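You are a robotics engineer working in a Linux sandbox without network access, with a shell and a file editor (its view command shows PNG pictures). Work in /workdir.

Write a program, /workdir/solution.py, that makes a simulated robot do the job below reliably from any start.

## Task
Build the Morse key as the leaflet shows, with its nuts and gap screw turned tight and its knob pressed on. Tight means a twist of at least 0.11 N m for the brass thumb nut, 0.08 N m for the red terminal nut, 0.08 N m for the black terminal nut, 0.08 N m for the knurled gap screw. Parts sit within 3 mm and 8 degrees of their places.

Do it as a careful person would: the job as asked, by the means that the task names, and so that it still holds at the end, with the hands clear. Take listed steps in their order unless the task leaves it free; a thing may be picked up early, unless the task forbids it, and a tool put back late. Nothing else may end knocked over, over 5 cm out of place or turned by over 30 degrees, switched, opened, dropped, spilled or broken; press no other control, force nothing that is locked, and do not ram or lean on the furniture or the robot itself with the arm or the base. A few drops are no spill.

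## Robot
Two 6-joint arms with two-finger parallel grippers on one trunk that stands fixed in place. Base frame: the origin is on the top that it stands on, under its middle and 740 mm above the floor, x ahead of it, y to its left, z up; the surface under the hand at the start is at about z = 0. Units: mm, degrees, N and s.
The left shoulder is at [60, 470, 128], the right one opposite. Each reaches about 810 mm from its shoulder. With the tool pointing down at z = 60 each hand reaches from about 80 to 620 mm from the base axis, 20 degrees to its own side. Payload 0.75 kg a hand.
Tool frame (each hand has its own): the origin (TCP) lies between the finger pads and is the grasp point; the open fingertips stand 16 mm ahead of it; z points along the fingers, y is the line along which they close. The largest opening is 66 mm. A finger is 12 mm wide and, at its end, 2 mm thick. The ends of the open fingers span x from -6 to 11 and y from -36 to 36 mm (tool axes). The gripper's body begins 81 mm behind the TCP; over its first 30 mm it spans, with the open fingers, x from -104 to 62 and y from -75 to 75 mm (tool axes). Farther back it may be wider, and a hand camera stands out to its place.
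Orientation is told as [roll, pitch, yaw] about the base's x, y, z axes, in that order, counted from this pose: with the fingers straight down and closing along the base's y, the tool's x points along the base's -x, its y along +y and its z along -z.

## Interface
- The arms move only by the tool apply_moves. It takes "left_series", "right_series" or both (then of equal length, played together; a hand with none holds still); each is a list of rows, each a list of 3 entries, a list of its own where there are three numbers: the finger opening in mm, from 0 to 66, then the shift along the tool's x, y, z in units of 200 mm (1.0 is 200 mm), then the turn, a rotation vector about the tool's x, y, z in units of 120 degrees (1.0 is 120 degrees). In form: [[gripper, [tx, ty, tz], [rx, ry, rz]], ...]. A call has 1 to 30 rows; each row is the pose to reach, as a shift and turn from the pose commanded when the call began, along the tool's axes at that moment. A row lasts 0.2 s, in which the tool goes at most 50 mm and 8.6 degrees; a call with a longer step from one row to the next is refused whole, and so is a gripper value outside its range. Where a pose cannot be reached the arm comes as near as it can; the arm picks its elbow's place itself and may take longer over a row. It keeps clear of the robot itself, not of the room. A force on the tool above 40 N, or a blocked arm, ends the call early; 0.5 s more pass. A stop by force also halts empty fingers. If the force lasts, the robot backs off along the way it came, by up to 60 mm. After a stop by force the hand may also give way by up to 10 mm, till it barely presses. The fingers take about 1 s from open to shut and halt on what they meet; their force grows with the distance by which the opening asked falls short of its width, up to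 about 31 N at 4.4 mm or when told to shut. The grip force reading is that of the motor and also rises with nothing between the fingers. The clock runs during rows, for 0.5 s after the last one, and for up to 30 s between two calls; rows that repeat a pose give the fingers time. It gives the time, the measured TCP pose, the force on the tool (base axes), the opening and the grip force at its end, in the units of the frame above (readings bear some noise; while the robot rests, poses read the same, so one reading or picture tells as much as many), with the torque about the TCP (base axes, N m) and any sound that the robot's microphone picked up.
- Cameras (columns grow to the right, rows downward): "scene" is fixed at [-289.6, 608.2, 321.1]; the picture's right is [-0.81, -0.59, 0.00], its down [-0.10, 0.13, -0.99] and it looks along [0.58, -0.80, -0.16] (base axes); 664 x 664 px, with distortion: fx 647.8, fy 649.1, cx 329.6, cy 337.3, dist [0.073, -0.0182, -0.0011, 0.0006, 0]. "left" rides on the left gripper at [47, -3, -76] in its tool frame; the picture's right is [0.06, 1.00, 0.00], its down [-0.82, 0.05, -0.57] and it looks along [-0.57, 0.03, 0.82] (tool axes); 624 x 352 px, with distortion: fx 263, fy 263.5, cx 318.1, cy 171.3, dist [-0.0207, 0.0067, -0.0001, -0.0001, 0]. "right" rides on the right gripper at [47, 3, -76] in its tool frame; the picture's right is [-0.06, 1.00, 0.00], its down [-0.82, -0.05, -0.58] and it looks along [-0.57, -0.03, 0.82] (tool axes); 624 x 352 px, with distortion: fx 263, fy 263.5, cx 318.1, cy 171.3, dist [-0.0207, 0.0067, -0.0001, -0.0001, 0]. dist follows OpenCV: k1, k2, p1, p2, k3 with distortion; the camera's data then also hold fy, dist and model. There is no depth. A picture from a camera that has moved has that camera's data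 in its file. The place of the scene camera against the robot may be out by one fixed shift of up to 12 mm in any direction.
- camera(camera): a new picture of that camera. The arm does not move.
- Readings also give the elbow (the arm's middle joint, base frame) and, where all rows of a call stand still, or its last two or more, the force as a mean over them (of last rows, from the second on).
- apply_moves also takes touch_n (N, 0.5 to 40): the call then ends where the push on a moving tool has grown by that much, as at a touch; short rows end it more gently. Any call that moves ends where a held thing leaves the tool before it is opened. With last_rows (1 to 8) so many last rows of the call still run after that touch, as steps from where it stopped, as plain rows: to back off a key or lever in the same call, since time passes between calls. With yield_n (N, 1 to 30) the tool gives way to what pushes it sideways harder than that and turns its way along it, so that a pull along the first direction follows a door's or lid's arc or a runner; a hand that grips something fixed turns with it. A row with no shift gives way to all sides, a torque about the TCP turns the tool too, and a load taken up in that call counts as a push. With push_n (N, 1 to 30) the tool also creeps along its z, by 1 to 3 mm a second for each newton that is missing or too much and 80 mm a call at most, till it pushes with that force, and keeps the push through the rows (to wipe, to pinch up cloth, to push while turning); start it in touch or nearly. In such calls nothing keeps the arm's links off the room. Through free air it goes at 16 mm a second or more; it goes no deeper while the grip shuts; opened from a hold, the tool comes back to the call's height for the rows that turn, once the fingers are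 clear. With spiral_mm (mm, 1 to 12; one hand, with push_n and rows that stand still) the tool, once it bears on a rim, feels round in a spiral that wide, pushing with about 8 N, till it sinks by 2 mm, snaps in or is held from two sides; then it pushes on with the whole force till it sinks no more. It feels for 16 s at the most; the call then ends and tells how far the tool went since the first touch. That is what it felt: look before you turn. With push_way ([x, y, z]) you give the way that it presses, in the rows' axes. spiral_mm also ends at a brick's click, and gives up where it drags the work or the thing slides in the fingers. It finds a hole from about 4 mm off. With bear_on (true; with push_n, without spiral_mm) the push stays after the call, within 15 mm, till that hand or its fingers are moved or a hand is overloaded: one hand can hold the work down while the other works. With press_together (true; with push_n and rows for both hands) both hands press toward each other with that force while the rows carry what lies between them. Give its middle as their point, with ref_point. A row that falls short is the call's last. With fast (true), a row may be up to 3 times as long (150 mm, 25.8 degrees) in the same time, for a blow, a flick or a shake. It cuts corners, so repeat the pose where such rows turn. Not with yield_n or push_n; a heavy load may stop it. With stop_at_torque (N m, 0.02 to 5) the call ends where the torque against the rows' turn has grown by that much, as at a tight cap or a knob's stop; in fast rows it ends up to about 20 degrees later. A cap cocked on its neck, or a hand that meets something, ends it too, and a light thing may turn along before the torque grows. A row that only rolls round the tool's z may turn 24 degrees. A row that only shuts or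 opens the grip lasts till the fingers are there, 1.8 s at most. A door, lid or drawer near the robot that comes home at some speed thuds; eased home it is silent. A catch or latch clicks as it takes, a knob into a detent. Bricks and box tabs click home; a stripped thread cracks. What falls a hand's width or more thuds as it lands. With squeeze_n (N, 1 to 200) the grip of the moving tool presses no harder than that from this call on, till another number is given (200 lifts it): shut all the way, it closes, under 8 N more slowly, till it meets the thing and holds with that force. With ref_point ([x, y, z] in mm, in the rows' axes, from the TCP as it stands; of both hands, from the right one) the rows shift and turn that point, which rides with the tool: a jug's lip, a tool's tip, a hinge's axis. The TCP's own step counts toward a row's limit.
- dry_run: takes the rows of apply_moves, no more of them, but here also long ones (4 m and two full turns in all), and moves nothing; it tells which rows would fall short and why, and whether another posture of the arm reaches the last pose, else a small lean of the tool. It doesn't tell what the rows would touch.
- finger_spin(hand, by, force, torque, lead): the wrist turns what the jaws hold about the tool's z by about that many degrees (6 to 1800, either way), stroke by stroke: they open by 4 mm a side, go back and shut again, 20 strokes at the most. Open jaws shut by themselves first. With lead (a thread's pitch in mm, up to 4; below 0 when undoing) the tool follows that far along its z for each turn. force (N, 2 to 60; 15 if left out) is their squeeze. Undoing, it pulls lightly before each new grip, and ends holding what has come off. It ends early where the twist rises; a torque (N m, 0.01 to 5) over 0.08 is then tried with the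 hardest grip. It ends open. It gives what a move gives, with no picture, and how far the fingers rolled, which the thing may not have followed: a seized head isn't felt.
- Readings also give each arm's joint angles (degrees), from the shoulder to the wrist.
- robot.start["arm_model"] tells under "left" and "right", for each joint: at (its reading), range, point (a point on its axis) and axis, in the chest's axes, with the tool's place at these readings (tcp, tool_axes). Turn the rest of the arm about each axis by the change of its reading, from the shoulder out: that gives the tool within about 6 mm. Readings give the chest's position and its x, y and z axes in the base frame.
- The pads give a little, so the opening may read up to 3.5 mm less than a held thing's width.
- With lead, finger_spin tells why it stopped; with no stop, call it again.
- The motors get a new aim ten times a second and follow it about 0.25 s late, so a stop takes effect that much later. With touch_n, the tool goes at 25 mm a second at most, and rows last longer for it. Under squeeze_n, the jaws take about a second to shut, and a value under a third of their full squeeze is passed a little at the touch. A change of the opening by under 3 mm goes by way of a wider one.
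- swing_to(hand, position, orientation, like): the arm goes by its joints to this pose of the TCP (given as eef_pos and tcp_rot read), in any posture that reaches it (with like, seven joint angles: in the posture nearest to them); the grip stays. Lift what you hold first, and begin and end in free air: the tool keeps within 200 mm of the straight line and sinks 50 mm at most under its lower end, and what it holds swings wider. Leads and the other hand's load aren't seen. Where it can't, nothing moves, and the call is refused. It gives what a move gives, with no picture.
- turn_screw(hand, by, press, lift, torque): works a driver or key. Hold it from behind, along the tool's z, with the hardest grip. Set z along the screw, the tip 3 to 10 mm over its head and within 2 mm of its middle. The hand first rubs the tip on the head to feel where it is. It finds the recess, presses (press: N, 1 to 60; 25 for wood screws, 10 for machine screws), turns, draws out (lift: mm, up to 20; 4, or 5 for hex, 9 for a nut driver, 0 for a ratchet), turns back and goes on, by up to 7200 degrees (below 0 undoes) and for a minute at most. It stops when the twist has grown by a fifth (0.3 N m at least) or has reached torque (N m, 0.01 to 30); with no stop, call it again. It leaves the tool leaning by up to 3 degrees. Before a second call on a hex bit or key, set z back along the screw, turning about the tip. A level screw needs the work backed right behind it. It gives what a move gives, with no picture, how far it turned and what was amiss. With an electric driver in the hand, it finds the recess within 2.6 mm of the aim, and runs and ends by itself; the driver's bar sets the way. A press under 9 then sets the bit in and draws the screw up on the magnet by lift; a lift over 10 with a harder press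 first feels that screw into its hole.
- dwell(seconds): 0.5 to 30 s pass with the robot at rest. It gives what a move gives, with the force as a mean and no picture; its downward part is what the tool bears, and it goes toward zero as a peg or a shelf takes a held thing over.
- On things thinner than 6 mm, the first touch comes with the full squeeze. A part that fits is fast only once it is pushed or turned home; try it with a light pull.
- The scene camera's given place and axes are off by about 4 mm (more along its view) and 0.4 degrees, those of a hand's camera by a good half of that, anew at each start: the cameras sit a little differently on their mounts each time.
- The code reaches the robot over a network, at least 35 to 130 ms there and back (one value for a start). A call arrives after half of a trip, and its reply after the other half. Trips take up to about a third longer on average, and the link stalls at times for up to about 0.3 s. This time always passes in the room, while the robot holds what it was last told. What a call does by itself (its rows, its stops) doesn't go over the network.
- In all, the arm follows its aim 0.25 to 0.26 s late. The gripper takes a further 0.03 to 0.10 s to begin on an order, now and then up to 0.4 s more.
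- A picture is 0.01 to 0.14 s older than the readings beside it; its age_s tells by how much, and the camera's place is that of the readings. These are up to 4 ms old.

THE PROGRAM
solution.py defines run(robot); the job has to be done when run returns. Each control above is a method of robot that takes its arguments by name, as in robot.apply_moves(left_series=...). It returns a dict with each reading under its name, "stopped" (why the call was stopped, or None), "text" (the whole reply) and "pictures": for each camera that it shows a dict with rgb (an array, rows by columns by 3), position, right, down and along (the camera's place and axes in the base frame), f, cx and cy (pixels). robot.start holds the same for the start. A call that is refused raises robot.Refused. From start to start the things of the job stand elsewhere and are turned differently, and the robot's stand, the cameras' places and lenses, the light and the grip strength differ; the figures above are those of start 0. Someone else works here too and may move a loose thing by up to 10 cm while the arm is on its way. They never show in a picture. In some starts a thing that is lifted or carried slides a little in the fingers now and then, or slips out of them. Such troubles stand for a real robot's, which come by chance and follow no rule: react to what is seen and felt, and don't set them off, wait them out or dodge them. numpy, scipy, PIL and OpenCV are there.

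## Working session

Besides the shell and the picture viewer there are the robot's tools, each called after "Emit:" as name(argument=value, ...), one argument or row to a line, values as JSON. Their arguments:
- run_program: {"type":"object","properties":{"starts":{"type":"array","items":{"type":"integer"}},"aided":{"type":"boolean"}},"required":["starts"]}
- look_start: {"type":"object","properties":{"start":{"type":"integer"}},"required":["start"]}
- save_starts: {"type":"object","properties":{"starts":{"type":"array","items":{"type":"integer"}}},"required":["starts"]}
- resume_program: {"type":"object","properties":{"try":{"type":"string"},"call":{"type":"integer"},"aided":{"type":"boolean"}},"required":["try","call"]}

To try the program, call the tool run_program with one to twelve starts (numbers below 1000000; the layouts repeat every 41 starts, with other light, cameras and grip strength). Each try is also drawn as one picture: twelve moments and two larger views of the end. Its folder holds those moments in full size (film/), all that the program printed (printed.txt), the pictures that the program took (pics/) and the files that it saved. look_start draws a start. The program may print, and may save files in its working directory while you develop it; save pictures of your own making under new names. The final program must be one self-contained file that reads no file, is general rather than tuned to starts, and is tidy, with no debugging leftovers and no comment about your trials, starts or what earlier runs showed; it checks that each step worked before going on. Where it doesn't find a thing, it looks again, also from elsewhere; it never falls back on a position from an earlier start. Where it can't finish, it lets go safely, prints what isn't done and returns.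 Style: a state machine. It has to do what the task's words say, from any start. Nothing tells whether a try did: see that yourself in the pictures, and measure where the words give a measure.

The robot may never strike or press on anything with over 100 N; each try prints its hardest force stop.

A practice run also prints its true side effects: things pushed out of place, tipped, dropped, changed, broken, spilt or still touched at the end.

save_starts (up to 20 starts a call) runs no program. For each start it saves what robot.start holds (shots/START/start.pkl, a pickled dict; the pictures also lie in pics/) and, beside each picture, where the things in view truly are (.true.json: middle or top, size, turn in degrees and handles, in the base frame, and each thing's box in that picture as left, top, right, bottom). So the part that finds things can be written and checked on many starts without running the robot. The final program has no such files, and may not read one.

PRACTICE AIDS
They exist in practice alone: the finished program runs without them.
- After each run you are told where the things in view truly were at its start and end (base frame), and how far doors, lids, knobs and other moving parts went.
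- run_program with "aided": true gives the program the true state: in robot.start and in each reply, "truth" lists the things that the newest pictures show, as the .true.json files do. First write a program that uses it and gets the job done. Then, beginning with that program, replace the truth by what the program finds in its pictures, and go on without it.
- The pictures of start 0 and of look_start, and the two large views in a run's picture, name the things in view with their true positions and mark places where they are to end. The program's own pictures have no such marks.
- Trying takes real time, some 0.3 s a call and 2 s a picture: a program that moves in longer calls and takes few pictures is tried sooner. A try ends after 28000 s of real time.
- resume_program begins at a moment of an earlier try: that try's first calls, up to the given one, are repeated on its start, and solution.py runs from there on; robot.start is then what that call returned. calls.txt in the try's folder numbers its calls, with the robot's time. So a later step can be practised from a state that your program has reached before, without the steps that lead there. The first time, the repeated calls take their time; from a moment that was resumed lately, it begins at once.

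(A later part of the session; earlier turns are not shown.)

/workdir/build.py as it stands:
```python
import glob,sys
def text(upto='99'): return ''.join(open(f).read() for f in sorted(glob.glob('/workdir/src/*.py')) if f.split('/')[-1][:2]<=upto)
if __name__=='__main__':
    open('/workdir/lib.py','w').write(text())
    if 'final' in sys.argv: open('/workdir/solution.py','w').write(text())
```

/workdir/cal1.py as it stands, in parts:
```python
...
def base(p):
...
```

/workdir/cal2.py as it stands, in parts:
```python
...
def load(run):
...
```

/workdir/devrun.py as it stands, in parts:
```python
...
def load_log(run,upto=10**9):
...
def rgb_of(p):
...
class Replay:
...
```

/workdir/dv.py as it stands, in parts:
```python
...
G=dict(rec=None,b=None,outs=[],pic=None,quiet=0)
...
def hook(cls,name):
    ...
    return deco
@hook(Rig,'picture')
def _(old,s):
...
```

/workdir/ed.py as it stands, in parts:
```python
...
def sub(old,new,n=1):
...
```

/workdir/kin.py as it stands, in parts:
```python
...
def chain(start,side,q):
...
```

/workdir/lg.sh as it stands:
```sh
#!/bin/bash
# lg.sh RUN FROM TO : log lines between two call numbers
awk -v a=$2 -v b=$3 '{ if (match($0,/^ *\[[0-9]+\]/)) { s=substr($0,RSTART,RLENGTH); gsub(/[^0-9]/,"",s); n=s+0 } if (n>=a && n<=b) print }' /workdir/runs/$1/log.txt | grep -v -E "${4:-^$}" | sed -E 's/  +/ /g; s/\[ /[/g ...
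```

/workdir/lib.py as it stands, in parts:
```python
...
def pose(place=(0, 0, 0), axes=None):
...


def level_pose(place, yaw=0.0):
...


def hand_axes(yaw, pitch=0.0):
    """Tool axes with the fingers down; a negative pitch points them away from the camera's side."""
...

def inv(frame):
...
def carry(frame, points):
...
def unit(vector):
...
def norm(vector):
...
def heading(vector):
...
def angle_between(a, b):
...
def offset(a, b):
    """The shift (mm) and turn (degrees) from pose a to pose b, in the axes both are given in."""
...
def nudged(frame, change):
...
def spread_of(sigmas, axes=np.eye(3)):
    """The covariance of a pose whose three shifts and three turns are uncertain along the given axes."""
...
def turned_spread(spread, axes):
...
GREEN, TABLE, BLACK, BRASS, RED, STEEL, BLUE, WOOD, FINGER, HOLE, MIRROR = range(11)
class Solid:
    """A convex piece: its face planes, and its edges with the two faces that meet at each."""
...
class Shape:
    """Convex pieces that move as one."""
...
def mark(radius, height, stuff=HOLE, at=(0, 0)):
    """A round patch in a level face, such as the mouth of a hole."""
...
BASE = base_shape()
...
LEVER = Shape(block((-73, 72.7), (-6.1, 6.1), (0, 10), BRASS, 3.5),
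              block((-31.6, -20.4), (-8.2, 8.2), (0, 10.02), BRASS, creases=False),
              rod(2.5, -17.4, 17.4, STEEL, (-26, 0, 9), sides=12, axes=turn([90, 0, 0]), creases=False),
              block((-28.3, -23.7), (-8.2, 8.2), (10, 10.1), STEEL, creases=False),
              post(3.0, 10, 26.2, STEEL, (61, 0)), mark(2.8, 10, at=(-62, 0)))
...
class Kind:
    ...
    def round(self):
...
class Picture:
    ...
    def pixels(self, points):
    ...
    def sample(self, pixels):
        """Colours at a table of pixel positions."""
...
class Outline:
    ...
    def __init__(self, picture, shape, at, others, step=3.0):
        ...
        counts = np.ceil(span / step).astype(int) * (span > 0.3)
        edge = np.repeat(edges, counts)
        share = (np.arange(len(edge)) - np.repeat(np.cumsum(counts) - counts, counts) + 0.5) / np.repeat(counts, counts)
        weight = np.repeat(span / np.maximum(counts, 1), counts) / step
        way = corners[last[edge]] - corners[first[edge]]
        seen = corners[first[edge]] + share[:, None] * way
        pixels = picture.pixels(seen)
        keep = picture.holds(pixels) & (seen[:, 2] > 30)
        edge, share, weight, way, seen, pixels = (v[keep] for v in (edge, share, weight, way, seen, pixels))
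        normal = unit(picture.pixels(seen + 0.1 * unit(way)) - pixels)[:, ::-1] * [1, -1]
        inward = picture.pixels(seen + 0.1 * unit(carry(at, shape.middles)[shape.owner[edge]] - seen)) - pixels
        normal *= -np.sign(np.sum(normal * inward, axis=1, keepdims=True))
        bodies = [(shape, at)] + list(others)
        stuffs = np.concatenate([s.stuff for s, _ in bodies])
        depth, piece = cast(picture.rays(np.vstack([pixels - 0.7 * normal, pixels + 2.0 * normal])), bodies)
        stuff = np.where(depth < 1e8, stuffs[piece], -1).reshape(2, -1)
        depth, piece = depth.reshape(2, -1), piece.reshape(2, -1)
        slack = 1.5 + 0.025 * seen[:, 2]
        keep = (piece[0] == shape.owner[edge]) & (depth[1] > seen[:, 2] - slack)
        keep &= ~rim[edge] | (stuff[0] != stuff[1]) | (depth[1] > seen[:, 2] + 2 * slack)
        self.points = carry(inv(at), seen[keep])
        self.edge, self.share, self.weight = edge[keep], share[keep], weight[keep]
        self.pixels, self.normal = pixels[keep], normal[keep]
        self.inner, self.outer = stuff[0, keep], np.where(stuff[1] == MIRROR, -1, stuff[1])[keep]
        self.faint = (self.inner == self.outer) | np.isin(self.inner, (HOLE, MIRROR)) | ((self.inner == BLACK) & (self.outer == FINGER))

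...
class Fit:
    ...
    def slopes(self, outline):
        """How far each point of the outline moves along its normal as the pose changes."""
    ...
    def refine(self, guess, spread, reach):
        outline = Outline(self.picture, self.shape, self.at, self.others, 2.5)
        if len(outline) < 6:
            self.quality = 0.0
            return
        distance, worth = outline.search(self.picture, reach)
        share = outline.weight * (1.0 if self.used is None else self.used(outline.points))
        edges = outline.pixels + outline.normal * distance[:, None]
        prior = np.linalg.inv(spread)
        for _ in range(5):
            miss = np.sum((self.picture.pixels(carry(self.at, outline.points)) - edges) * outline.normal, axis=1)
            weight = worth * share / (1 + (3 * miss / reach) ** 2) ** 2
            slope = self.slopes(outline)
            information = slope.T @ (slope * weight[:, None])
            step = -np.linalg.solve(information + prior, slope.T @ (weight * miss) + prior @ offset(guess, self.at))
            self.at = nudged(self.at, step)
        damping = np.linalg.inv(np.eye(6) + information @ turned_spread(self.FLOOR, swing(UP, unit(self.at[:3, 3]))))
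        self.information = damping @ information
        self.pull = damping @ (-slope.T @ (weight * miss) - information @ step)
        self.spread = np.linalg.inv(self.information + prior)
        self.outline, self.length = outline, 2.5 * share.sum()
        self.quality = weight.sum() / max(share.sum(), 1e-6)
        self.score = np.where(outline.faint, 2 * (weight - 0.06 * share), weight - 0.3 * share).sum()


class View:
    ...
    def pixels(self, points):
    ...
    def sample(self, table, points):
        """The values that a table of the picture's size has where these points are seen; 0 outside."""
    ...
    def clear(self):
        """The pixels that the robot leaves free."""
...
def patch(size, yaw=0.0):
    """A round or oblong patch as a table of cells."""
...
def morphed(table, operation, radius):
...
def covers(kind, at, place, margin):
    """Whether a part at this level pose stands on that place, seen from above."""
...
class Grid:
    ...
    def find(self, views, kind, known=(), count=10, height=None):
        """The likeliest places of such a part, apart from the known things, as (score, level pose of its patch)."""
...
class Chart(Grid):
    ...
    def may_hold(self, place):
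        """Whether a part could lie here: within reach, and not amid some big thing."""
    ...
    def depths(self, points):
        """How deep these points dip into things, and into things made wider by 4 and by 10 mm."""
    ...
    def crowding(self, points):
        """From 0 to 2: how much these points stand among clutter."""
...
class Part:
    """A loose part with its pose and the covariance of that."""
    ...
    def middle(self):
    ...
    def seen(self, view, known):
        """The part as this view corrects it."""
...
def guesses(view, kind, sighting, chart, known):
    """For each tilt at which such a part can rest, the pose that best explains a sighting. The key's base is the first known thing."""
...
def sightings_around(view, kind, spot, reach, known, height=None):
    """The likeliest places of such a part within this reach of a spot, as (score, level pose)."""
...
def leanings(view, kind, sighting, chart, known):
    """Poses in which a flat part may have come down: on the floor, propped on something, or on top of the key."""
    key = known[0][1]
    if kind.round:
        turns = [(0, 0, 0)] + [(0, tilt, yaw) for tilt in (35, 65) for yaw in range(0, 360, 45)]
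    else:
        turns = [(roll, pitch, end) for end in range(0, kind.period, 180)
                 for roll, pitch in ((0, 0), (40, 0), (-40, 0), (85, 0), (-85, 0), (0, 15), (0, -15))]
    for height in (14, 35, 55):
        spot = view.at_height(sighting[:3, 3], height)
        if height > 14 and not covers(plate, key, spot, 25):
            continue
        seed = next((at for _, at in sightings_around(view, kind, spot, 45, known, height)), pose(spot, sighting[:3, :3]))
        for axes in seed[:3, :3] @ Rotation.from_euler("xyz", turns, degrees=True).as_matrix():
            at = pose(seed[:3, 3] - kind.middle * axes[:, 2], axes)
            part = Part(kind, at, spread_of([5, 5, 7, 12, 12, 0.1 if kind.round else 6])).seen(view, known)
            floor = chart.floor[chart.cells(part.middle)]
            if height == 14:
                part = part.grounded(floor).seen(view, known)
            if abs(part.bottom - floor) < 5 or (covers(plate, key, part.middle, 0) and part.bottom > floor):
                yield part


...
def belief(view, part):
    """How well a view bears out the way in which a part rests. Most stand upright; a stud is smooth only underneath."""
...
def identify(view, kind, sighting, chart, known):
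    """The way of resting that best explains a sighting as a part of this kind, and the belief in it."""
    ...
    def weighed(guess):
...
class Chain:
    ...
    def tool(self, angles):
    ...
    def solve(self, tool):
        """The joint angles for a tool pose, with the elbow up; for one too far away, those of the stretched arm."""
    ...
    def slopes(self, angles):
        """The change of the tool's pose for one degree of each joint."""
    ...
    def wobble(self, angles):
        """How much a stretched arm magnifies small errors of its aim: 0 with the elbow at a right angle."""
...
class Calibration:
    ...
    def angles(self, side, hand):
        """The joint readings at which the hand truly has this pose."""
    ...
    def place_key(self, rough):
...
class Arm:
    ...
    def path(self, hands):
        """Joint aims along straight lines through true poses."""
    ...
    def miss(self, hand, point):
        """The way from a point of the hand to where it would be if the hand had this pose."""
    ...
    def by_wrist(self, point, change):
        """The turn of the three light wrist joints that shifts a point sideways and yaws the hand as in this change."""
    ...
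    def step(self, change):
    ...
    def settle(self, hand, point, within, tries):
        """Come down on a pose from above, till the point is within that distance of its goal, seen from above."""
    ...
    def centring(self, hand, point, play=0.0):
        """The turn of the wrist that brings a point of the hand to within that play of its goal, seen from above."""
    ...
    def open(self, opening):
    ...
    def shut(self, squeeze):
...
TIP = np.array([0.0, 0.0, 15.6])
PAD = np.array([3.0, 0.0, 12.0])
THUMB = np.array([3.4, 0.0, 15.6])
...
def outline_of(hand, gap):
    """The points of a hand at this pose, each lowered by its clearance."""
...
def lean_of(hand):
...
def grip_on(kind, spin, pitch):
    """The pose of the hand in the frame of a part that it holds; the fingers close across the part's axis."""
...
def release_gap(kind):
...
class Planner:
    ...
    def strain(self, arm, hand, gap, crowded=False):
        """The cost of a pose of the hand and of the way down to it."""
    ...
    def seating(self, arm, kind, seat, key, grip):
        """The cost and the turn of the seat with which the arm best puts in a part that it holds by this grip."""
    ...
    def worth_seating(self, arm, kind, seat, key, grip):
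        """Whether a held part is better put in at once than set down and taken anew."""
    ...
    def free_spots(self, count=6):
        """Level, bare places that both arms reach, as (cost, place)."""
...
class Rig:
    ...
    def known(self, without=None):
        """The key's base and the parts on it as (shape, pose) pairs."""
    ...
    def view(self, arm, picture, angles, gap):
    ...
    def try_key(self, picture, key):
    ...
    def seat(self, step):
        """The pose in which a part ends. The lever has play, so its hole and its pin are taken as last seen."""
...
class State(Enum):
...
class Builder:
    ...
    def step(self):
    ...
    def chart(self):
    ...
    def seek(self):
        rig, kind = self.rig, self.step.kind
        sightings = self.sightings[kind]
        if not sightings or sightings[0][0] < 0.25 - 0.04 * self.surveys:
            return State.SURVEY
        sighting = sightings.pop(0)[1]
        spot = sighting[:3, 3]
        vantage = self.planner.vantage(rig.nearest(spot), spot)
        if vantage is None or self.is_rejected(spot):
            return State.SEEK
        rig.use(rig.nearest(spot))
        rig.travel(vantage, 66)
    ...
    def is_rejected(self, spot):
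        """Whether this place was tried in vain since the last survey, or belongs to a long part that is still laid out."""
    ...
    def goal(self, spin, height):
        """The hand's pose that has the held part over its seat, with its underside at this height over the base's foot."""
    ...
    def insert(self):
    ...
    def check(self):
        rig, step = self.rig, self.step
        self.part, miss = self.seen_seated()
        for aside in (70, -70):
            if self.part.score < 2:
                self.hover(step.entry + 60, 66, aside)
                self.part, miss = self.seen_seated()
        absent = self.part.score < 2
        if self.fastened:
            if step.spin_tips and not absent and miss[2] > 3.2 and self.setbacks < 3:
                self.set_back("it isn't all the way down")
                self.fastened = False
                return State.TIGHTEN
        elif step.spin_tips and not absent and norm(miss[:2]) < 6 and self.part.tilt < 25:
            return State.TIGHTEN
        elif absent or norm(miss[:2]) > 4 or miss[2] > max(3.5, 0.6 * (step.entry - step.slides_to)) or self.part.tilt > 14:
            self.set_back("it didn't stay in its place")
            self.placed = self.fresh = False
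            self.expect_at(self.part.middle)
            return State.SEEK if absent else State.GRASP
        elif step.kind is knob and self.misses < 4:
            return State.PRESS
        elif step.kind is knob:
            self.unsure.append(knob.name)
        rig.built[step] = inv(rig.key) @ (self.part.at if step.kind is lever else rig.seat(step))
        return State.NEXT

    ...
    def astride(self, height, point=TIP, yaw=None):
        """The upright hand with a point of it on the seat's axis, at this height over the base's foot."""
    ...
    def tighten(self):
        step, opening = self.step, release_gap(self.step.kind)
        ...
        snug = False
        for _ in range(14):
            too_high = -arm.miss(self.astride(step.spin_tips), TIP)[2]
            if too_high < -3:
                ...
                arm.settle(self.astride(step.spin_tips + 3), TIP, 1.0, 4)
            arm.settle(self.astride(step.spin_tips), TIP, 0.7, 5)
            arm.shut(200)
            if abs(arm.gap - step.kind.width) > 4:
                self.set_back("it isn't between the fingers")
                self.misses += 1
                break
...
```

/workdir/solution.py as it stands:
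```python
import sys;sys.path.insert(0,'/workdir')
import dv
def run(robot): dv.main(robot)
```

```bash
cd /workdir; cat runs/042_start293/sum.txt runs/042_start310/sum.txt runs/042_start302/sum.txt| cut -c1-700; W=150 N=70 ./lg.sh 042_start293 100 185 'base q|plan'
```

```text
sur cal cha ok CON:see gra ins ins set see gra gra gra ins che LEV:ok BRI:ok BRA:ok T BRA:ok T GAP:ok T FIN:ok KNO:ok pre che BLA:see gra set see gra set ok T RED:ok T fin  t=1551 cpu=92 left 0
  117:it didn't go in | 136:it didn't go in
sur cal cha ok CON:see gra ins ins che LEV:ok BRI:ok BRA:ok T BRA:see gra set ok T GAP:ok T FIN:ok KNO:ok pre che BLA:ok T RED:ok T fin  t=1389 cpu=82 left 0
  117:it didn't go in
sur cal cha ok CON:ok LEV:ok BRI:ok BRA:ok T BRA:see gra ins ins che T GAP:ok T FIN:ok KNO:ok pre che BLA:ok T RED:ok T fin  t=1393 cpu=77 left 0
  372:it didn't go in
 [100] seen s4 q0.30 c [431.1 51.8 15.9] tilt 1 true [432, 49, 16] z0 9.0 tilt 0 yaw 126.0
 [100] seen s6 q0.35 c [430.7 51.4 16.1] tilt 5 true [432, 49, 16] z0 9.0 tilt 0 yaw 126.0
[101] t=160 contact stud: INSERT
 [103] seen s18 q0.55 c [351.2 -113.3 66.9] tilt 0 key [55.8 2.4 51.4] true [352, -116, 66] z0 60.0 tilt 1 yaw 6.0
 [103] seen s19 q0.57 c [351.2 -113.4 67.6] tilt 0 key [56. 2.4 52. ] true [352, -116, 66] z0 60.0 tilt 1 yaw 6.0
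 [106] settle x3 miss [0.9 0.1 -0.3] P-1 lead 4 tilt 0.2 r75
 [107] seen s19 q0.57 c [348. -113.5 51.1] tilt 1 key [55.9 -0.8 35.6] true [348, -116, 50] z0 44.0 tilt 1 yaw 7.0
 [107] seen s19 q0.69 c [348. -113.5 51.6] tilt 1 key [56. -0.8 36.1] true [348, -116, 50] z0 44.0 tilt 1 yaw 7.0
 [109] settle x2 miss [0.3 0.1 0.5] P-2 lead 3 tilt 0.8 r76
 [112] bear_down x3 miss [-0.2 0.1 0.3] P5 lead 6 tilt 0.9 r76
 [112] bear_down x0 miss [-0.2 0.1 -4.1] P5 lead 6 tilt 0.9 r76
 stir 0.9 h 26.6 miss [-0.2 0.1] P5 lead 6 tilt 0.8
 [113] bear_down x0 miss [-0.2 0.1 -4.1] P5 lead 6 tilt 0.8 r76
 stir 1.5 h 26.6 miss [-0.2 -0. ] P4 lead 6 tilt 0.8
 [114] bear_down x0 miss [-0.2 -0. -4.1] P4 lead 6 tilt 0.8 r76
 stir 2.1 h 26.6 miss [-0.2 0.1] P6 lead 6 tilt 0.9
 [115] bear_down x0 miss [-0.2 0.1 -4.1] P6 lead 6 tilt 0.9 r76
 stir 2.7 h 26.6 miss [0.1 0.7] P5 lead 6 tilt 0.8
 [116] bear_down x0 miss [0.1 0.7 -4.1] P5 lead 6 tilt 0.8 r76
 stir 3.4 h 26.7 miss [0.1 0.8] P6 lead 6 tilt 0.7
 [117] bear_down x0 miss [0.1 0.8 -4.2] P6 lead 6 tilt 0.7 r76
contact stud: it didn't go in
 push -2 z 51.8 P-1 lead 1 tilt 0.7
[119] t=189 contact stud: INSERT
 [121] seen s19 q0.57 c [350.7 -113.3 66.2] tilt 0 key [55.9 2. 50.6] true [351, -116, 65] z0 59.0 tilt 0 yaw 7.0
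 [121] seen s19 q0.57 c [350.7 -113.4 66.4] tilt 0 key [56. 2. 50.8] true [351, -116, 65] z0 59.0 tilt 0 yaw 7.0
 [124] settle x3 miss [0.3 -0.2 -0.5] P-0 lead 4 tilt 0.5 r75
 [125] seen s19 q0.58 c [348.3 -113.2 51. ] tilt 1 key [55.8 -0.3 35.5] true [349, -115, 50] z0 44.0 tilt 0 yaw 7.0
 [125] seen s20 q0.72 c [348.3 -113.2 51.3] tilt 1 key [55.8 -0.3 35.7] true [349, -115, 50] z0 44.0 tilt 0 yaw 7.0
 [127] settle x2 miss [0.1 -0.4 0.1] P-1 lead 4 tilt 0.9 r75
 [130] bear_down x3 miss [-0.2 0.1 0.2] P7 lead 6 tilt 0.8 r76
 [130] bear_down x0 miss [-0.2 0.1 -4.2] P7 lead 6 tilt 0.8 r76
 stir 0.9 h 26.8 miss [-0.3 0. ] P8 lead 6 tilt 0.8
 [131] bear_down x0 miss [-0.3 0. -4.3] P8 lead 6 tilt 0.8 r75
 stir 1.5 h 26.8 miss [-0.3 -0.1] P6 lead 6 tilt 0.8
 [132] bear_down x0 miss [-0.3 -0.1 -4.3] P6 lead 6 tilt 0.8 r76
 stir 2.1 h 26.8 miss [-0.3 -0.1] P5 lead 6 tilt 0.9
 [133] bear_down x0 miss [-0.3 -0.1 -4.3] P5 lead 6 tilt 0.9 r76
 stir 2.7 h 26.8 miss [-0.2 0.4] P4 lead 6 tilt 0.8
 [135] bear_down x1 miss [-0.3 0.4 -4.3] P8 lead 9 tilt 0.8 r76
 stir 3.4 h 26.8 miss [-0.8 -0.3] P10 lead 9 tilt 1.1
 [136] bear_down x0 miss [-0.8 -0.3 -4.3] P10 lead 9 tilt 1.1 r76
contact stud: it didn't go in
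 push -2 z 51.5 P-2 lead 2 tilt 1.1
[138] t=216 contact stud: SET_DOWN
 set down at [262. 10. 10.2] tilt 10 lean 8 cost 1.6 [70. 36. 77. -8. 64. -122.]
 [141] settle x2 miss [-0.2 -0.2 -0.8] P-1 lead 3 tilt 0.4 r76
 [144] bear_down x3 miss [0.2 -0.2 -0. ] P3 lead 6 tilt 0.4 r77
 push -2 z 27.1 P-1 lead 1 tilt 0.7
[147] t=230 contact stud: SEEK
 [151] identify contact stud s17 c [260.9 12.4 15.7] tilt 0 head -0 true [263, 11, 16] z0 9.0 tilt 0 yaw 97.0
 [151] identify gap screw s4 c [256.9 21.9 15.9] tilt 73 head -54 true [254, -303, 25] z0 9.0 tilt 0 yaw 6.0
[151] t=241 contact stud: GRASP
 [154] seen s12 q0.46 c [260.7 12.6 16.5] tilt 0 true [263, 11, 16] z0 9.0 tilt 0 yaw 97.0
 RECONSIDERED tilt 0 -> 180 head 129 s20
[155] t=256 contact stud: GRASP
 [158] seen s16 q0.42 c [261.7 13.2 14.4] tilt 180 true [263, 11, 16] z0 9.0 tilt 0 yaw 97.0
 RECONSIDERED tilt 180 -> 0 head -110 s19
[159] t=269 contact stud: GRASP
 [162] seen s25 q0.70 c [261.8 12.9 16.1] tilt 0 true [263, 11, 16] z0 9.0 tilt 0 yaw 97.0
 [164] seen s26 q0.63 c [261.7 13.1 16.2] tilt 0 true [263, 11, 16] z0 9.0 tilt 0 yaw 97.0
 [166] settle x2 miss [-0.4 0.8 -0.7] P-0 lead 3 tilt 0.4 r68
 [167] settle x1 miss [0.5 0.6 -0.3] P-0 lead 2 tilt 0.4 r68
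 [168] shut gap 11.6
 [169] seen s-5 q0.12 c [261.9 12.9 16. ] tilt 1 true [263, 10, 16] z0 9.0 tilt 1 yaw 97.0
 [169] seen s-5 q0.12 c [261.9 12.9 16. ] tilt 1 true [263, 10, 16] z0 9.0 tilt 1 yaw 97.0
[170] t=289 contact stud: INSERT
 [172] seen s25 q0.68 c [351.2 -113.7 66.3] tilt 1 key [57.3 2.1 50.8] true [351, -116, 65] z0 59.0 tilt 1 yaw 142.0
 [172] seen s25 q0.69 c [351.2 -113.7 66.3] tilt 1 key [57.2 2.1 50.8] true [351, -116, 65] z0 59.0 tilt 1 yaw 142.0
 [175] settle x3 miss [-0.3 0.3 0.6] P0 lead 3 tilt 0.5 r86
```

```bash
cd /workdir; export OMP_NUM_THREADS=1 OPENBLAS_NUM_THREADS=1; for r in runs/042_*; do grep -c "roll 0.08" $r/log.txt; done | tr '\n' ' '; awk '/TIGHTEN/{if(n)printf "%d ",n; n=0} /roll 0/{n++}' runs/042_*/log.txt | tr ' ' '\n' | sort -n | uniq -c | tr '\n' ';'; echo; cat > unused.py <<'E'
import ast,re,collections
t=open('lib.py').read();tree=ast.parse(t);names=collections.Counter(re.findall(r'[A-Za-z_]\w*',t))
for n in ast.walk(tree):
    if isinstance(n,(ast.FunctionDef,ast.ClassDef)) and names[n.name]<2 and names[n.name.upper()]<1: print('def',n.name)
    if isinstance(n,ast.Name) and isinstance(n.ctx,ast.Store) and names[n.id]<2: print('var',n.id,n.lineno)
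    if isinstance(n,ast.Attribute) and isinstance(n.ctx,ast.Store):
        if not any(isinstance(m,ast.Attribute) and m.attr==n.attr and isinstance(m.ctx,ast.Load) for m in ast.walk(tree)): print('attr',n.attr,n.lineno)
    if isinstance(n,ast.FunctionDef):
        st={m.id for m in ast.walk(n) if isinstance(m,ast.Name) and isinstance(m.ctx,ast.Store)}|{a.arg for a in n.args.args};ld={m.id for m in ast.walk(n) if isinstance(m,ast.Name) and isinstance(m.ctx,ast.Load)}
        if st-ld-{'_','self'}: print('local',n.name,st-ld)
L=t.split('\n');print(len(L),[sum(len(l)>k for l in L) for k in (100,110,120,130,140)])
E
python3 unused.py; awk 'length>120{print FILENAME":"FNR": "length}' src/*.py | wc -l
```

```text
40 42 42 42 40 42 41 41 40 41       1 1;      1 2;      2 8;     36 9;      2 10;      6 11;      1 12;      1 13;      1 14;
def __len__
attr edge 487
attr share 487
attr outline 587
2239 [253, 167, 66, 28, 4]
66
```

```bash
cd /workdir; awk 'length>120{print substr(FILENAME,5,2)":"FNR":"$0}' src/*.py; python3 -c "import black" 2>&1 | tail -1
```

```text
25:47:                  mark(9.3, 13.5, BRASS), mark(3.2, 13.55), mark(9.3, 3.5, BRASS), mark(7.1, 0, BRASS), mark(3.2, -0.05))
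27:28:        return Shape(*(Solid(solid.points, MIRROR if steel else self.stuff if solid.stuff == MIRROR else solid.stuff, steel)
30:82:                    cv2.fillConvexPoly(mask, cv2.convexHull(np.int32(16 * self.pixels(points).clip(-4000, 4000))), 1, shift=4)
30:132:        edges = np.flatnonzero((rim | (facing[:, 0] & shape.sharp)) & (np.maximum(corners[first, 2], corners[last, 2]) > 30))
30:158:        self.faint = (self.inner == self.outer) | np.isin(self.inner, (HOLE, MIRROR)) | ((self.inner == BLACK) & (self.outer == FINGER))
35:30:        """Shift the whole outline across the picture to where its inside has the right colours and its outside has not."""
35:75:    """A picture with the true pose of its camera and the pieces of the robot that stand in it. Poses are in the robot's frame."""
37:13:    outside = np.hypot(along, across) - size[0] / 2 if size[0] == size[1] else np.maximum(along - size[0] / 2, across - size[1] / 2)
37:45:            sums = sums + weight[..., None] * view.sample(np.dstack([table, np.ones_like(view.clear)]) * view.clear[..., None], points)
37:50:        """For each pixel: one or two measures of the chance that it shows such a part, and last that it shows a floor."""
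37:73:            inner, close, rim, far = (cv2.filter2D(layers, -1, kernel, borderType=cv2.BORDER_CONSTANT) for kernel in patches)
37:89:    for score, kind, at in sorted(((score + kind.size[0] / 400, kind, at) for kind in found for score, at in found[kind]), key=lambda s: -s[0]):
37:93:    return {kind: sorted(((score - 0.5 * any(covers(other, there, at[:3, 3], 5) for other, there in claims if there is not at), at)
37:107:        _, labels, sizes, _ = cv2.connectedComponentsWithStats(np.uint8(morphed(shown[..., 0] > 0.5, cv2.MORPH_OPEN, 8)))
37:123:        strips = [cv2.morphologyEx(self.clutter, cv2.MORPH_OPEN, np.uint8(patch((56, 3), yaw) > 0.5)) for yaw in range(0, 180, 5)]
37:148:        for points in sorted((carry(at, solid.points) for shape, at in bodies for solid in shape.solids), key=lambda p: p[:, 2].max()):
37:151:        self.reliefs = np.array([morphed(np.maximum(relief, self.ground), cv2.MORPH_DILATE, radius) for radius in (0, 4, 10)])
38:35:        return points[:, 2].max() if self.tilt > 55 or not self.kind.stand else self.middle[2] + self.kind.middle / self.at[2, 2]
38:45:        return Part(self.kind, nudged(self.at, gain * (floor - self.bottom)), self.doubt - np.outer(gain, self.doubt[2]), self.score)
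38:49:    """The pose of a part at rest on that floor, with its top leaning toward that yaw, that the view shows on that spot."""
38:68:    """For each tilt at which such a part can rest, the pose that best explains a sighting. The key's base is the first known thing."""
38:73:        yaws = range(0, 360, 30) if lying else [0] if kind.round else heading(sighting[:3, 0]) + np.arange(0, kind.period, 180)
38:99:        seed = next((at for _, at in sightings_around(view, kind, spot, 45, known, height)), pose(spot, sighting[:3, :3]))
38:120:    """For the side of a lying steel part: how much of it shows foreign colours, and how streaked it is along its axis."""
38:124:    side = part.middle + np.dstack([radius * np.sin(angles), radius * np.cos(angles), lengths]) @ [across, np.cross(across, axis), axis]
38:155:        ways = [part for part in ways + list(leanings(view, kind, sighting, chart, known)) if part.quality > 0.33] or ways
38:157:    return max(((part, belief(view, part) - lettering * (9 if part.tilt > 45 else 2)) for part in ways), key=lambda guess: guess[1])
38:172:        rivals = [guess for guess in guesses(near, kind, pose(top), chart, known) if angle_between(guess.at[:3, 2], part.at[:3, 2]) > 45]
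38:174:        rivals = [identify(near, kind, at, chart, known)[0] for _, at in sightings_around(near, kind, part.middle, 45, known)[:2]]
38:179:    return max([(part, max(weighed(part)[1] + margin, len(views)))] + list(map(weighed, rivals)), key=lambda guess: guess[1])[0]
38:189:    return Part(part.kind, pose(middle - part.kind.middle * axes[:, 2], axes), doubt + spread_of([0.3, 0.2, 0.3, 0.5, 1.5, 0.3]))
40:51:        return min((angles - self.limits[:, 0]).min(), (self.limits[:, 1] - angles).min(), angles[2] - 20, angles[4] - 10)
40:63:        weights = [((self.shoulder + elbow) / 2, 7.8, 2), ((elbow + wrist) / 2, 6.9, 3), (wrist + 70 * tool[:3, 2], 7.4, 5)]
40:163:            state = self.state + gain @ (fit.information @ (offset(at, fit.at) + slopes @ (state - self.state)) + fit.pull)
45:130:        return np.concatenate([np.zeros(3), np.linalg.solve(self.slopes(point)[np.ix_([0, 1, 5], [3, 4, 5])], change[[0, 1, 5]])])
45:136:        """Sink by so much and bring a point of the hand over its goal. Shoulder and elbow stick if they turn back, so they don't."""
45:156:        return 0.8 * self.by_wrist(point, np.concatenate([unit(aside) * max(0.0, norm(aside) - play), offset(self.hand, hand)[3:]]))
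45:159:        """Sink till the point is a little below its goal or presses with that force; within the play it follows what guides it."""
45:165:            self.step(self.centring(hand, point, play) + np.linalg.solve(self.slopes(point), [0, 0, -min(stride, left + 1), 0, 0, 0]))
50:14:    sections = [np.interp(levels, [-60, -26, 15.6], widths) for widths in ([-27, -16.4, -2], [27, 17.9, 9], [6, 3.9, 0], [22, 15, 2])]
50:18:    points += [(x, y, z) for x, z in ((66, -64), (40, -64), (-60, -100), (-85, -100), (-104, -100)) for y in (-25, 0, 25)]
50:67:        cost = (lean / 30) ** 2 + (max(0, 10 - room) / 8) ** 2 + 0.3 * arm.chain.wobble(angles) + (max(0, 135 - off_trunk) / 8) ** 2
50:68:        cost += self.chart.depths(points).clip(0, 25) @ [0.8, 0.15, 0.03] + (2.5 * self.chart.crowding(points) if crowded else 0)
50:106:        return min((cost + (lean_of(at @ grip) / 30) ** 2 + max(0, -outline_of(at @ grip, release_gap(kind))[:, 2].min())
50:112:        least = min(self.seating(arm, kind, seat, key, grip_on(kind, 0, pitch))[0] for arm in self.arms for pitch in (0, -12, -24))
50:123:                            cost = onward + penalty + self.strain(arm, part.at @ grip, kind.width + margin, crowded=True)
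50:137:        hands = [pose(spot - axes @ THUMB, axes) for yaw in range(0, 360, 30) for axes in (hand_axes(yaw), hand_axes(yaw, -20))]
50:143:        """The arm, the pose and the opening with which the fingers best get round a part, whichever way it then sits in them."""
50:147:            hand, opening = pose(part.middle + axes @ ([0, (across.min() + across.max()) / 2, 0] - PAD), axes), np.ptp(across) + 12
50:160:        cost += 6 * (np.abs(chart.inside) < 26) + 0.5 * (chart.inside < 0) + ((170 - np.linalg.norm(chart.places, axis=2)).clip(0) / 25) ** 2
50:171:        options = [(far + cost, level_pose(spot, yaw) @ at) for far, spot in self.free_spots() for cost, at in restings for yaw in range(0, 360, 30)]
50:172:        return min(options, key=lambda option: option[0] + self.strain(arm, option[1] @ grip, kind.width + 17, crowded=True))[1]
60:42:        return [(BASE, self.key)] + [(step.kind.shape, self.key @ at) for step, at in self.built.items() if step.kind is not without]
60:141:        """Look at the base with three turns of the wrist; tells whether it was seen. A rough pose may be end for end."""
60:152:                self.calibration.place_key(max((rough, rough @ level_pose((0, 0, 0), 180)), key=lambda key: self.try_key(picture, key)))
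60:173:                fit = view.fit(LEVER, self.seat(step), spread_of([0.4, 0.8, 0.4, 0.7, 0.7, 1.5], self.key), self.known(lever) + list(carried))
70:79:        direct = self.planner.worth_seating(self.rig.arm, self.step.kind, self.rig.seat(self.step), self.rig.key, inv(self.held.at))
70:112:        found = {kind: [(score, at) for score, at in rig.chart.find(views, kind, rig.known()) if rig.chart.may_hold(at[:3, 3])]
70:131:        around = [(score, at) for score, at in sightings_around(view, kind, spot, 150, rig.known()) if not self.is_rejected(at[:3, 3])]
70:160:        """Whether this place was tried in vain since the last survey, or belongs to a long part that is still laid out."""
70:163:        return any(norm(spot[:2] - place) < 15 for place in self.rejected) or any(covers(kind, at, spot, 6) for kind, at in laid_out)
70:166:        """The wanted part, if the view shows it at one of these sightings and no other missing part explains the sight better."""
70:168:        rivals = {step.kind for step in self.todo if step.kind.stuff == kind.stuff and step.kind.round and kind.round} - {kind}
70:302:        firm, slid = (Part(self.held.kind, hand @ self.held.at, turned_spread(self.held.doubt + more, hand)).seen(view, self.rig.known())
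70:329:        """The hand's pose that has the held part over its seat, with its underside at this height over the base's foot."""
70:438:        elif absent or norm(miss[:2]) > 4 or miss[2] > max(3.5, 0.6 * (step.entry - step.slides_to)) or self.part.tilt > 14:
ModuleNotFoundError: No module named 'black'
```

```bash
cd /workdir; export OMP_NUM_THREADS=1 OPENBLAS_NUM_THREADS=1; cat > /tmp/e2.py <<'E'
import sys;sys.path.insert(0,'/workdir')
from ed import *
sub('''        for _ in range(14):
            too_high''','''        for _ in range(18):
            too_high''')
sub('''            arm.settle(self.astride(step.spin_tips), TIP, 0.7, 5)
            arm.shut(200)
''','''            arm.settle(self.astride(step.spin_tips), TIP, 0.7, 5)
            if arm.miss(self.astride(step.spin_tips), TIP)[2] > 4:
                continue
            arm.shut(200)
''')
E
python3 /tmp/e2.py; python3 build.py; cp lib.py /tmp/lib_pre.py; cp -r src /tmp/src_pre
cat > /tmp/e3.py <<'E'
import glob
R={}
def r(key,text): R[key]=text.strip('\n')
r('25:47','''
                  mark(9.3, 13.5, BRASS), mark(3.2, 13.55),
                  mark(9.3, 3.5, BRASS), mark(7.1, 0, BRASS), mark(3.2, -0.05))''')
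r('27:28','''
        solids = [solid for solid in self.shape.solids if solid.stuff == HOLE or np.ptp(solid.points[:, 2]) > 1]
        stuffs = [MIRROR if steel else self.stuff if solid.stuff == MIRROR else solid.stuff for solid in solids]
        return Shape(*(Solid(solid.points, stuff, steel) for solid, stuff in zip(solids, stuffs)))''')
r('27:29','')
r('30:82','''
                    corners = cv2.convexHull(np.int32(16 * self.pixels(points).clip(-4000, 4000)))
                    cv2.fillConvexPoly(mask, corners, 1, shift=4)''')
r('30:132','''
        ahead = np.maximum(corners[first, 2], corners[last, 2]) > 30
        edges = np.flatnonzero((rim | (facing[:, 0] & shape.sharp)) & ahead)''')
r('30:158','''
        self.faint = (self.inner == self.outer) | np.isin(self.inner, (HOLE, MIRROR))
        self.faint |= (self.inner == BLACK) & (self.outer == FINGER)''')
r('35:30','''        """Shift the outline across the picture to where its inside has the right colours and its outside has not."""''')
r('35:75','''    """A picture with the true pose of its camera and the pieces of the robot in it. Poses are in the robot's frame."""''')
r('37:13','''
    if size[0] == size[1]:
        outside = np.hypot(along, across) - size[0] / 2
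    else:
        outside = np.maximum(along - size[0] / 2, across - size[1] / 2)''')
r('37:45','''
            layers = np.dstack([table, np.ones_like(view.clear)]) * view.clear[..., None]
            sums = sums + weight[..., None] * view.sample(layers, points)''')
r('37:50','''        """For each pixel: one or two measures of the chance that it shows such a part, then that it shows a floor."""''')
r('37:73','''
            inner, close, rim, far = (cv2.filter2D(layers, -1, kernel, borderType=cv2.BORDER_CONSTANT)
                                      for kernel in patches)''')
r('37:89','''
    sightings = [(score + kind.size[0] / 400, kind, at) for kind in found for score, at in found[kind]]
    for _, kind, at in sorted(sightings, key=lambda sighting: -sighting[0]):''')
r('37:93','''

    def claimed(at):
        return any(covers(other, there, at[:3, 3], 5) for other, there in claims if there is not at)

    return {kind: sorted(((score - 0.5 * claimed(at), at) for score, at in found[kind]), key=lambda s: -s[0])
            for kind in found}''');R['37:93']='\n'+R['37:93']
r('37:94','')
r('37:107','''
        patches = np.uint8(morphed(shown[..., 0] > 0.5, cv2.MORPH_OPEN, 8))
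        _, labels, sizes, _ = cv2.connectedComponentsWithStats(patches)''')
r('37:123','''
        strips = [cv2.morphologyEx(self.clutter, cv2.MORPH_OPEN, np.uint8(patch((56, 3), yaw) > 0.5))
                  for yaw in range(0, 180, 5)]''')
r('37:148','''
        pieces = [carry(at, solid.points) for shape, at in bodies for solid in shape.solids]
        for points in sorted(pieces, key=lambda points: points[:, 2].max()):''')
r('37:151','''
        relief = np.maximum(relief, self.ground)
        self.reliefs = np.array([morphed(relief, cv2.MORPH_DILATE, radius) for radius in (0, 4, 10)])''')
r('38:35','''
        if self.tilt > 55 or not self.kind.stand:
            return points[:, 2].max()
        return self.middle[2] + self.kind.middle / self.at[2, 2]''')
r('38:45','''
        at = nudged(self.at, gain * (floor - self.bottom))
        return Part(self.kind, at, self.doubt - np.outer(gain, self.doubt[2]), self.score)''')
r('38:49','''    """The pose of a part that is seen on that spot, at rest on that floor with its top leaning toward that yaw."""''')
r('38:68','''    """For each tilt at which such a part can rest, the pose that best explains a sighting. known[0] is the base."""''')
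r('38:73','''
        if kind.round:
            yaws = range(0, 360, 30) if lying else [0]
        else:
            yaws = heading(sighting[:3, 0]) + np.arange(0, kind.period, 180)''')
r('38:99','''
        nearby = sightings_around(view, kind, spot, 45, known, height)
        seed = nearby[0][1] if nearby else pose(spot, sighting[:3, :3])''')
r('38:120','''    """For the side of a lying steel part: how much of it shows foreign colours, and how streaked it is lengthwise."""''')
r('38:124','''
    side = np.dstack([radius * np.sin(angles), radius * np.cos(angles), lengths])
    side = part.middle + side @ [across, np.cross(across, axis), axis]''')
r('38:155','''
        propped = list(leanings(view, kind, sighting, chart, known))
        ways = [part for part in ways + propped if part.quality > 0.33] or ways''')
r('38:157','''
    merits = [belief(view, part) - lettering * (9 if part.tilt > 45 else 2) for part in ways]
    return max(zip(ways, merits), key=lambda guess: guess[1])''')
r('38:172','''
        rivals = [guess for guess in guesses(near, kind, pose(top), chart, known)
                  if angle_between(guess.at[:3, 2], part.at[:3, 2]) > 45]''')
r('38:174','''
        sightings = sightings_around(near, kind, part.middle, 45, known)[:2]
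        rivals = [identify(near, kind, at, chart, known)[0] for _, at in sightings]''')
r('38:179','''
    as_it_is = part, max(weighed(part)[1] + margin, len(views))
    return max([as_it_is, *map(weighed, rivals)], key=lambda guess: guess[1])[0]''')
r('38:189','''
    doubt += spread_of([0.3, 0.2, 0.3, 0.5, 1.5, 0.3])
    return Part(part.kind, pose(middle - part.kind.middle * axes[:, 2], axes), doubt)''')
r('40:51','''
        return min(*(angles - self.limits[:, 0]), *(self.limits[:, 1] - angles), angles[2] - 20, angles[4] - 10)''')
r('40:63','''
        weights = [((self.shoulder + elbow) / 2, 7.8, 2), ((elbow + wrist) / 2, 6.9, 3),
                   (wrist + 70 * tool[:3, 2], 7.4, 5)]''')
r('40:163','''
            surprise = offset(at, fit.at) + slopes @ (state - self.state)
            state = self.state + gain @ (fit.information @ surprise + fit.pull)''')
r('45:130','''
        wrist = np.linalg.solve(self.slopes(point)[np.ix_([0, 1, 5], [3, 4, 5])], change[[0, 1, 5]])
        return np.concatenate([np.zeros(3), wrist])''')
r('45:136','''        """Sink by so much and bring a point over its goal. Shoulder and elbow would stick if they turned back."""''')
r('45:156','''
        beyond = unit(aside) * max(0.0, norm(aside) - play)
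        return 0.8 * self.by_wrist(point, np.concatenate([beyond, offset(self.hand, hand)[3:]]))''')
r('45:159','''        """Sink till the point is just below its goal or presses with that force; within the play it may be guided."""''')
r('45:165','''
            sinking = np.linalg.solve(self.slopes(point), [0, 0, -min(stride, left + 1), 0, 0, 0])
            self.step(self.centring(hand, point, play) + sinking)''')
r('50:14','''
    sections = [np.interp(levels, [-60, -26, 15.6], widths)
                for widths in ([-27, -16.4, -2], [27, 17.9, 9], [6, 3.9, 0], [22, 15, 2])]''')
r('50:18','''
    points += [(x, y, z) for x, z in ((66, -64), (40, -64), (-60, -100), (-85, -100), (-104, -100))
               for y in (-25, 0, 25)]''')
r('50:67','''
        cost = (lean / 30) ** 2 + (max(0, 10 - room) / 8) ** 2 + 0.3 * arm.chain.wobble(angles)
        cost += (max(0, 135 - off_trunk) / 8) ** 2''')
r('50:68','''
        cost += self.chart.depths(points).clip(0, 25) @ [0.8, 0.15, 0.03]
        if crowded:
            cost += 2.5 * self.chart.crowding(points)''')
r('50:106','''
        return min((cost + (lean_of(at @ grip) / 30) ** 2
                    + max(0, -outline_of(at @ grip, release_gap(kind))[:, 2].min())''')
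r('50:112','''
        least = min(self.seating(arm, kind, seat, key, grip_on(kind, 0, pitch))[0]
                    for arm in self.arms for pitch in (0, -12, -24))''')
r('50:123','''
                            cost = onward + penalty + self.strain(arm, hand, kind.width + margin, crowded=True)''')
r('50:120','''
                    hand = part.at @ grip
                    onward = min(later, direct if kind.round else self.seating(arm, kind, seat, key, grip)[0])''')
r('50:122','''
                        if onward + penalty + (lean_of(hand) / 30) ** 2 < best[0]:''')
r('50:137','''
        hands = [pose(spot - axes @ THUMB, axes)
                 for yaw in range(0, 360, 30) for axes in (hand_axes(yaw), hand_axes(yaw, -20))]''')
r('50:143','''        """The arm, the pose and the opening with which the fingers best get round a part, any way round."""''')
r('50:147','''
            hand = pose(part.middle + axes @ ([0, (across.min() + across.max()) / 2, 0] - PAD), axes)
            opening = np.ptp(across) + 12''')
r('50:160','''
        cost += 6 * (np.abs(chart.inside) < 26) + 0.5 * (chart.inside < 0)
        cost += ((170 - np.linalg.norm(chart.places, axis=2)).clip(0) / 25) ** 2''')
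r('50:171','''
        poses = [(far + cost, level_pose(spot, yaw) @ at)
                 for far, spot in self.free_spots() for cost, at in restings for yaw in range(0, 360, 30)]''')
r('50:172','''
        options = [(cost + self.strain(arm, at @ grip, kind.width + 17, crowded=True), at) for cost, at in poses]
        return min(options, key=lambda option: option[0])[1]''')
r('60:42','''
        parts = [(step.kind.shape, self.key @ at) for step, at in self.built.items() if step.kind is not without]
        return [(BASE, self.key)] + parts''')
r('60:141','''        """Look at the base from three sides; tells whether it was seen. A rough pose may be end for end."""''')
r('60:152','''
                ways = rough, rough @ level_pose((0, 0, 0), 180)
                self.calibration.place_key(max(ways, key=lambda key: self.try_key(picture, key)))''')
r('60:173','''
                play = spread_of([0.4, 0.8, 0.4, 0.7, 0.7, 1.5], self.key)
                fit = view.fit(LEVER, self.seat(step), play, self.known(lever) + list(carried))''')
r('70:79','''
        rig, kind = self.rig, self.step.kind
        direct = self.planner.worth_seating(rig.arm, kind, rig.seat(self.step), rig.key, inv(self.held.at))''')
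r('70:80','''        return State.INSERT if direct and self.held.kind is kind else State.SET_DOWN''')
r('70:112','''
        found = {kind: [(score, at) for score, at in rig.chart.find(views, kind, rig.known())
                        if rig.chart.may_hold(at[:3, 3])]''')
r('70:131','''
        around = [(score, at) for score, at in sightings_around(view, kind, spot, 150, rig.known())
                  if not self.is_rejected(at[:3, 3])]''')
r('70:160','''        """Whether this place was tried in vain since the last survey, or a long part is still laid out on it."""''')
r('70:163','''
        tried = any(norm(spot[:2] - place) < 15 for place in self.rejected)
        return tried or any(covers(kind, at, spot, 6) for kind, at in laid_out)''')
r('70:166','''        """The wanted part, if the view shows it at one of these sightings and no other part fits the sight better."""''')
r('70:168','''
        rivals = {step.kind for step in self.todo if step.kind.stuff == kind.stuff and step.kind.round and kind.round}
        rivals.discard(kind)''')
r('70:302','''
        doubts = (turned_spread(self.held.doubt + more, hand) for more in (0, spread_of([2.5, 0, 2.5, 0, 6, 0])))
        firm, slid = (Part(self.held.kind, hand @ self.held.at, doubt).seen(view, self.rig.known()) for doubt in doubts)''')
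r('70:303','')
r('70:329','''        """The hand's pose that has the held part over its seat, its underside at this height over the base's foot."""''')
r('70:438','''
        elif absent or too_high or norm(miss[:2]) > 4 or self.part.tilt > 14:''')
for f in glob.glob('/workdir/src/*.py'):
    k=f.split('/')[-1][:2];out=[]
    for i,l in enumerate(open(f).read().split('\n'),1):
        if f'{k}:{i}' in R:
            if len(l)<=120: print('short',k,i,l)
            if R[f'{k}:{i}']: out.append(R[f'{k}:{i}'])
        else: out.append(l)
    open(f,'w').write('\n'.join(out))
import sys;sys.path.insert(0,'/workdir')
from ed import *
sub('''        absent = self.part.score < 2
''','''        absent = self.part.score < 2
        too_high = miss[2] > max(3.5, 0.6 * (step.entry - step.slides_to))
''')
sub('''        self.edge, self.share, self.weight = edge[keep], share[keep], weight[keep]
        self.pixels, self.normal = pixels[keep], normal[keep]
''','''        self.pixels, self.normal, self.weight = pixels[keep], normal[keep], weight[keep]
''')
sub('''        edge, share, weight, way, seen, pixels = (v[keep] for v in (edge, share, weight, way, seen, pixels))''','''        edge, weight, way, seen, pixels = (values[keep] for values in (edge, weight, way, seen, pixels))''')
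sub('''        self.outline, self.length = outline, 2.5 * share.sum()
''','''        self.length = 2.5 * share.sum()
''')
sub('''@hook(Rig,'picture')''','''@hook(Outline,'search')
def _(old,s,*a): G['ol']=s;return old(s,*a)
@hook(Fit,'refine')
def _(old,s,*a): old(s,*a);s.outline=G.get('ol')
@hook(Rig,'picture')''')
E
python3 /tmp/e3.py; python3 build.py; python3 unused.py;  awk 'length>120{print substr(FILENAME,5,2)":"FNR":"$0}' src/*.py
```

```text
short 50 120                     onward = min(later, direct if kind.round else self.seating(arm, kind, seat, key, grip)[0])
short 50 122                         if onward + penalty + (lean_of(part.at @ grip) / 30) ** 2 < best[0]:
short 37 94                           for score, at in found[kind]), key=lambda s: -s[0]) for kind in found}
short 70 80         return State.INSERT if direct and self.held.kind is self.step.kind else State.SET_DOWN
short 70 303                       for more in (0, spread_of([2.5, 0, 2.5, 0, 6, 0])))
short 27 29                        for solid in self.shape.solids if solid.stuff == HOLE or np.ptp(solid.points[:, 2]) > 1))
def __len__
2300 [216, 120, 0, 0, 0]
```

```bash
cd /workdir; export OMP_NUM_THREADS=1 OPENBLAS_NUM_THREADS=1; cat > eq.py <<'E'
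import sys,importlib.util,pickle,io,contextlib
from devrun import *
spec=importlib.util.spec_from_file_location('m',sys.argv[1]);m=importlib.util.module_from_spec(spec);sys.modules['m']=m;spec.loader.exec_module(m)
out={}
for run in sys.argv[3:]:
    L=load_log(run);R=Replay(L);calls=[]
    for c,p in L[0][2]['pictures'].items(): p['rgb']=rgb_of(p)
    class W:
        start=R.start;Refused=R.Refused
        def __getattr__(s,n): return lambda **k:(calls.append((n,k)),getattr(R,n)(**k))[1]
    try:
        with contextlib.redirect_stdout(io.StringIO()): m.run(W())
    except Replay.End: pass
    out[run]=calls;print(run,len(calls),'of',len(L)-1,flush=True)
pickle.dump(out,open(sys.argv[2],'wb'))
E
cat > eq2.py <<'E'
import pickle,numpy as np,re
A,B=(pickle.load(open(f'/tmp/{x}.pkl','rb')) for x in 'AB')
def nums(k): return np.array(re.findall(r'-?\d+\.?\d*(?:e-?\d+)?',repr(k)),float)
for r in A:
    d=[np.abs(nums(a)-nums(b)).max(initial=0) if len(nums(a))==len(nums(b)) else 9 for a,b in zip(A[r],B[r])];print(r,len(A[r]),len(B[r]),max(d))
E
RUNS="042_start310 042_start293 042_start303 038_start259"; (python3 eq.py /tmp/lib_pre.py /tmp/A.pkl $RUNS & python3 eq.py lib.py /tmp/B.pkl $RUNS; wait) 2>&1 | tail -12 | cut -c1-200; python3 eq2.py
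```

```text
042_start310 313 of 986
042_start310 313 of 986
042_start293 158 of 1009
042_start293 158 of 1009
042_start303 250 of 1005
042_start303 250 of 1005
038_start259 99 of 1041
038_start259 99 of 1041
042_start310 313 313 0.0
042_start293 158 158 0.0
042_start303 250 250 0.0
038_start259 99 99 0.0
```

```bash
cd /workdir; python3 build.py final; python3 -c "import solution; print('ok')"; cp solution.py keep/sol_043.py; rm -rf /tmp/src_043; cp -r src /tmp/src_043
```

```text
ok
```

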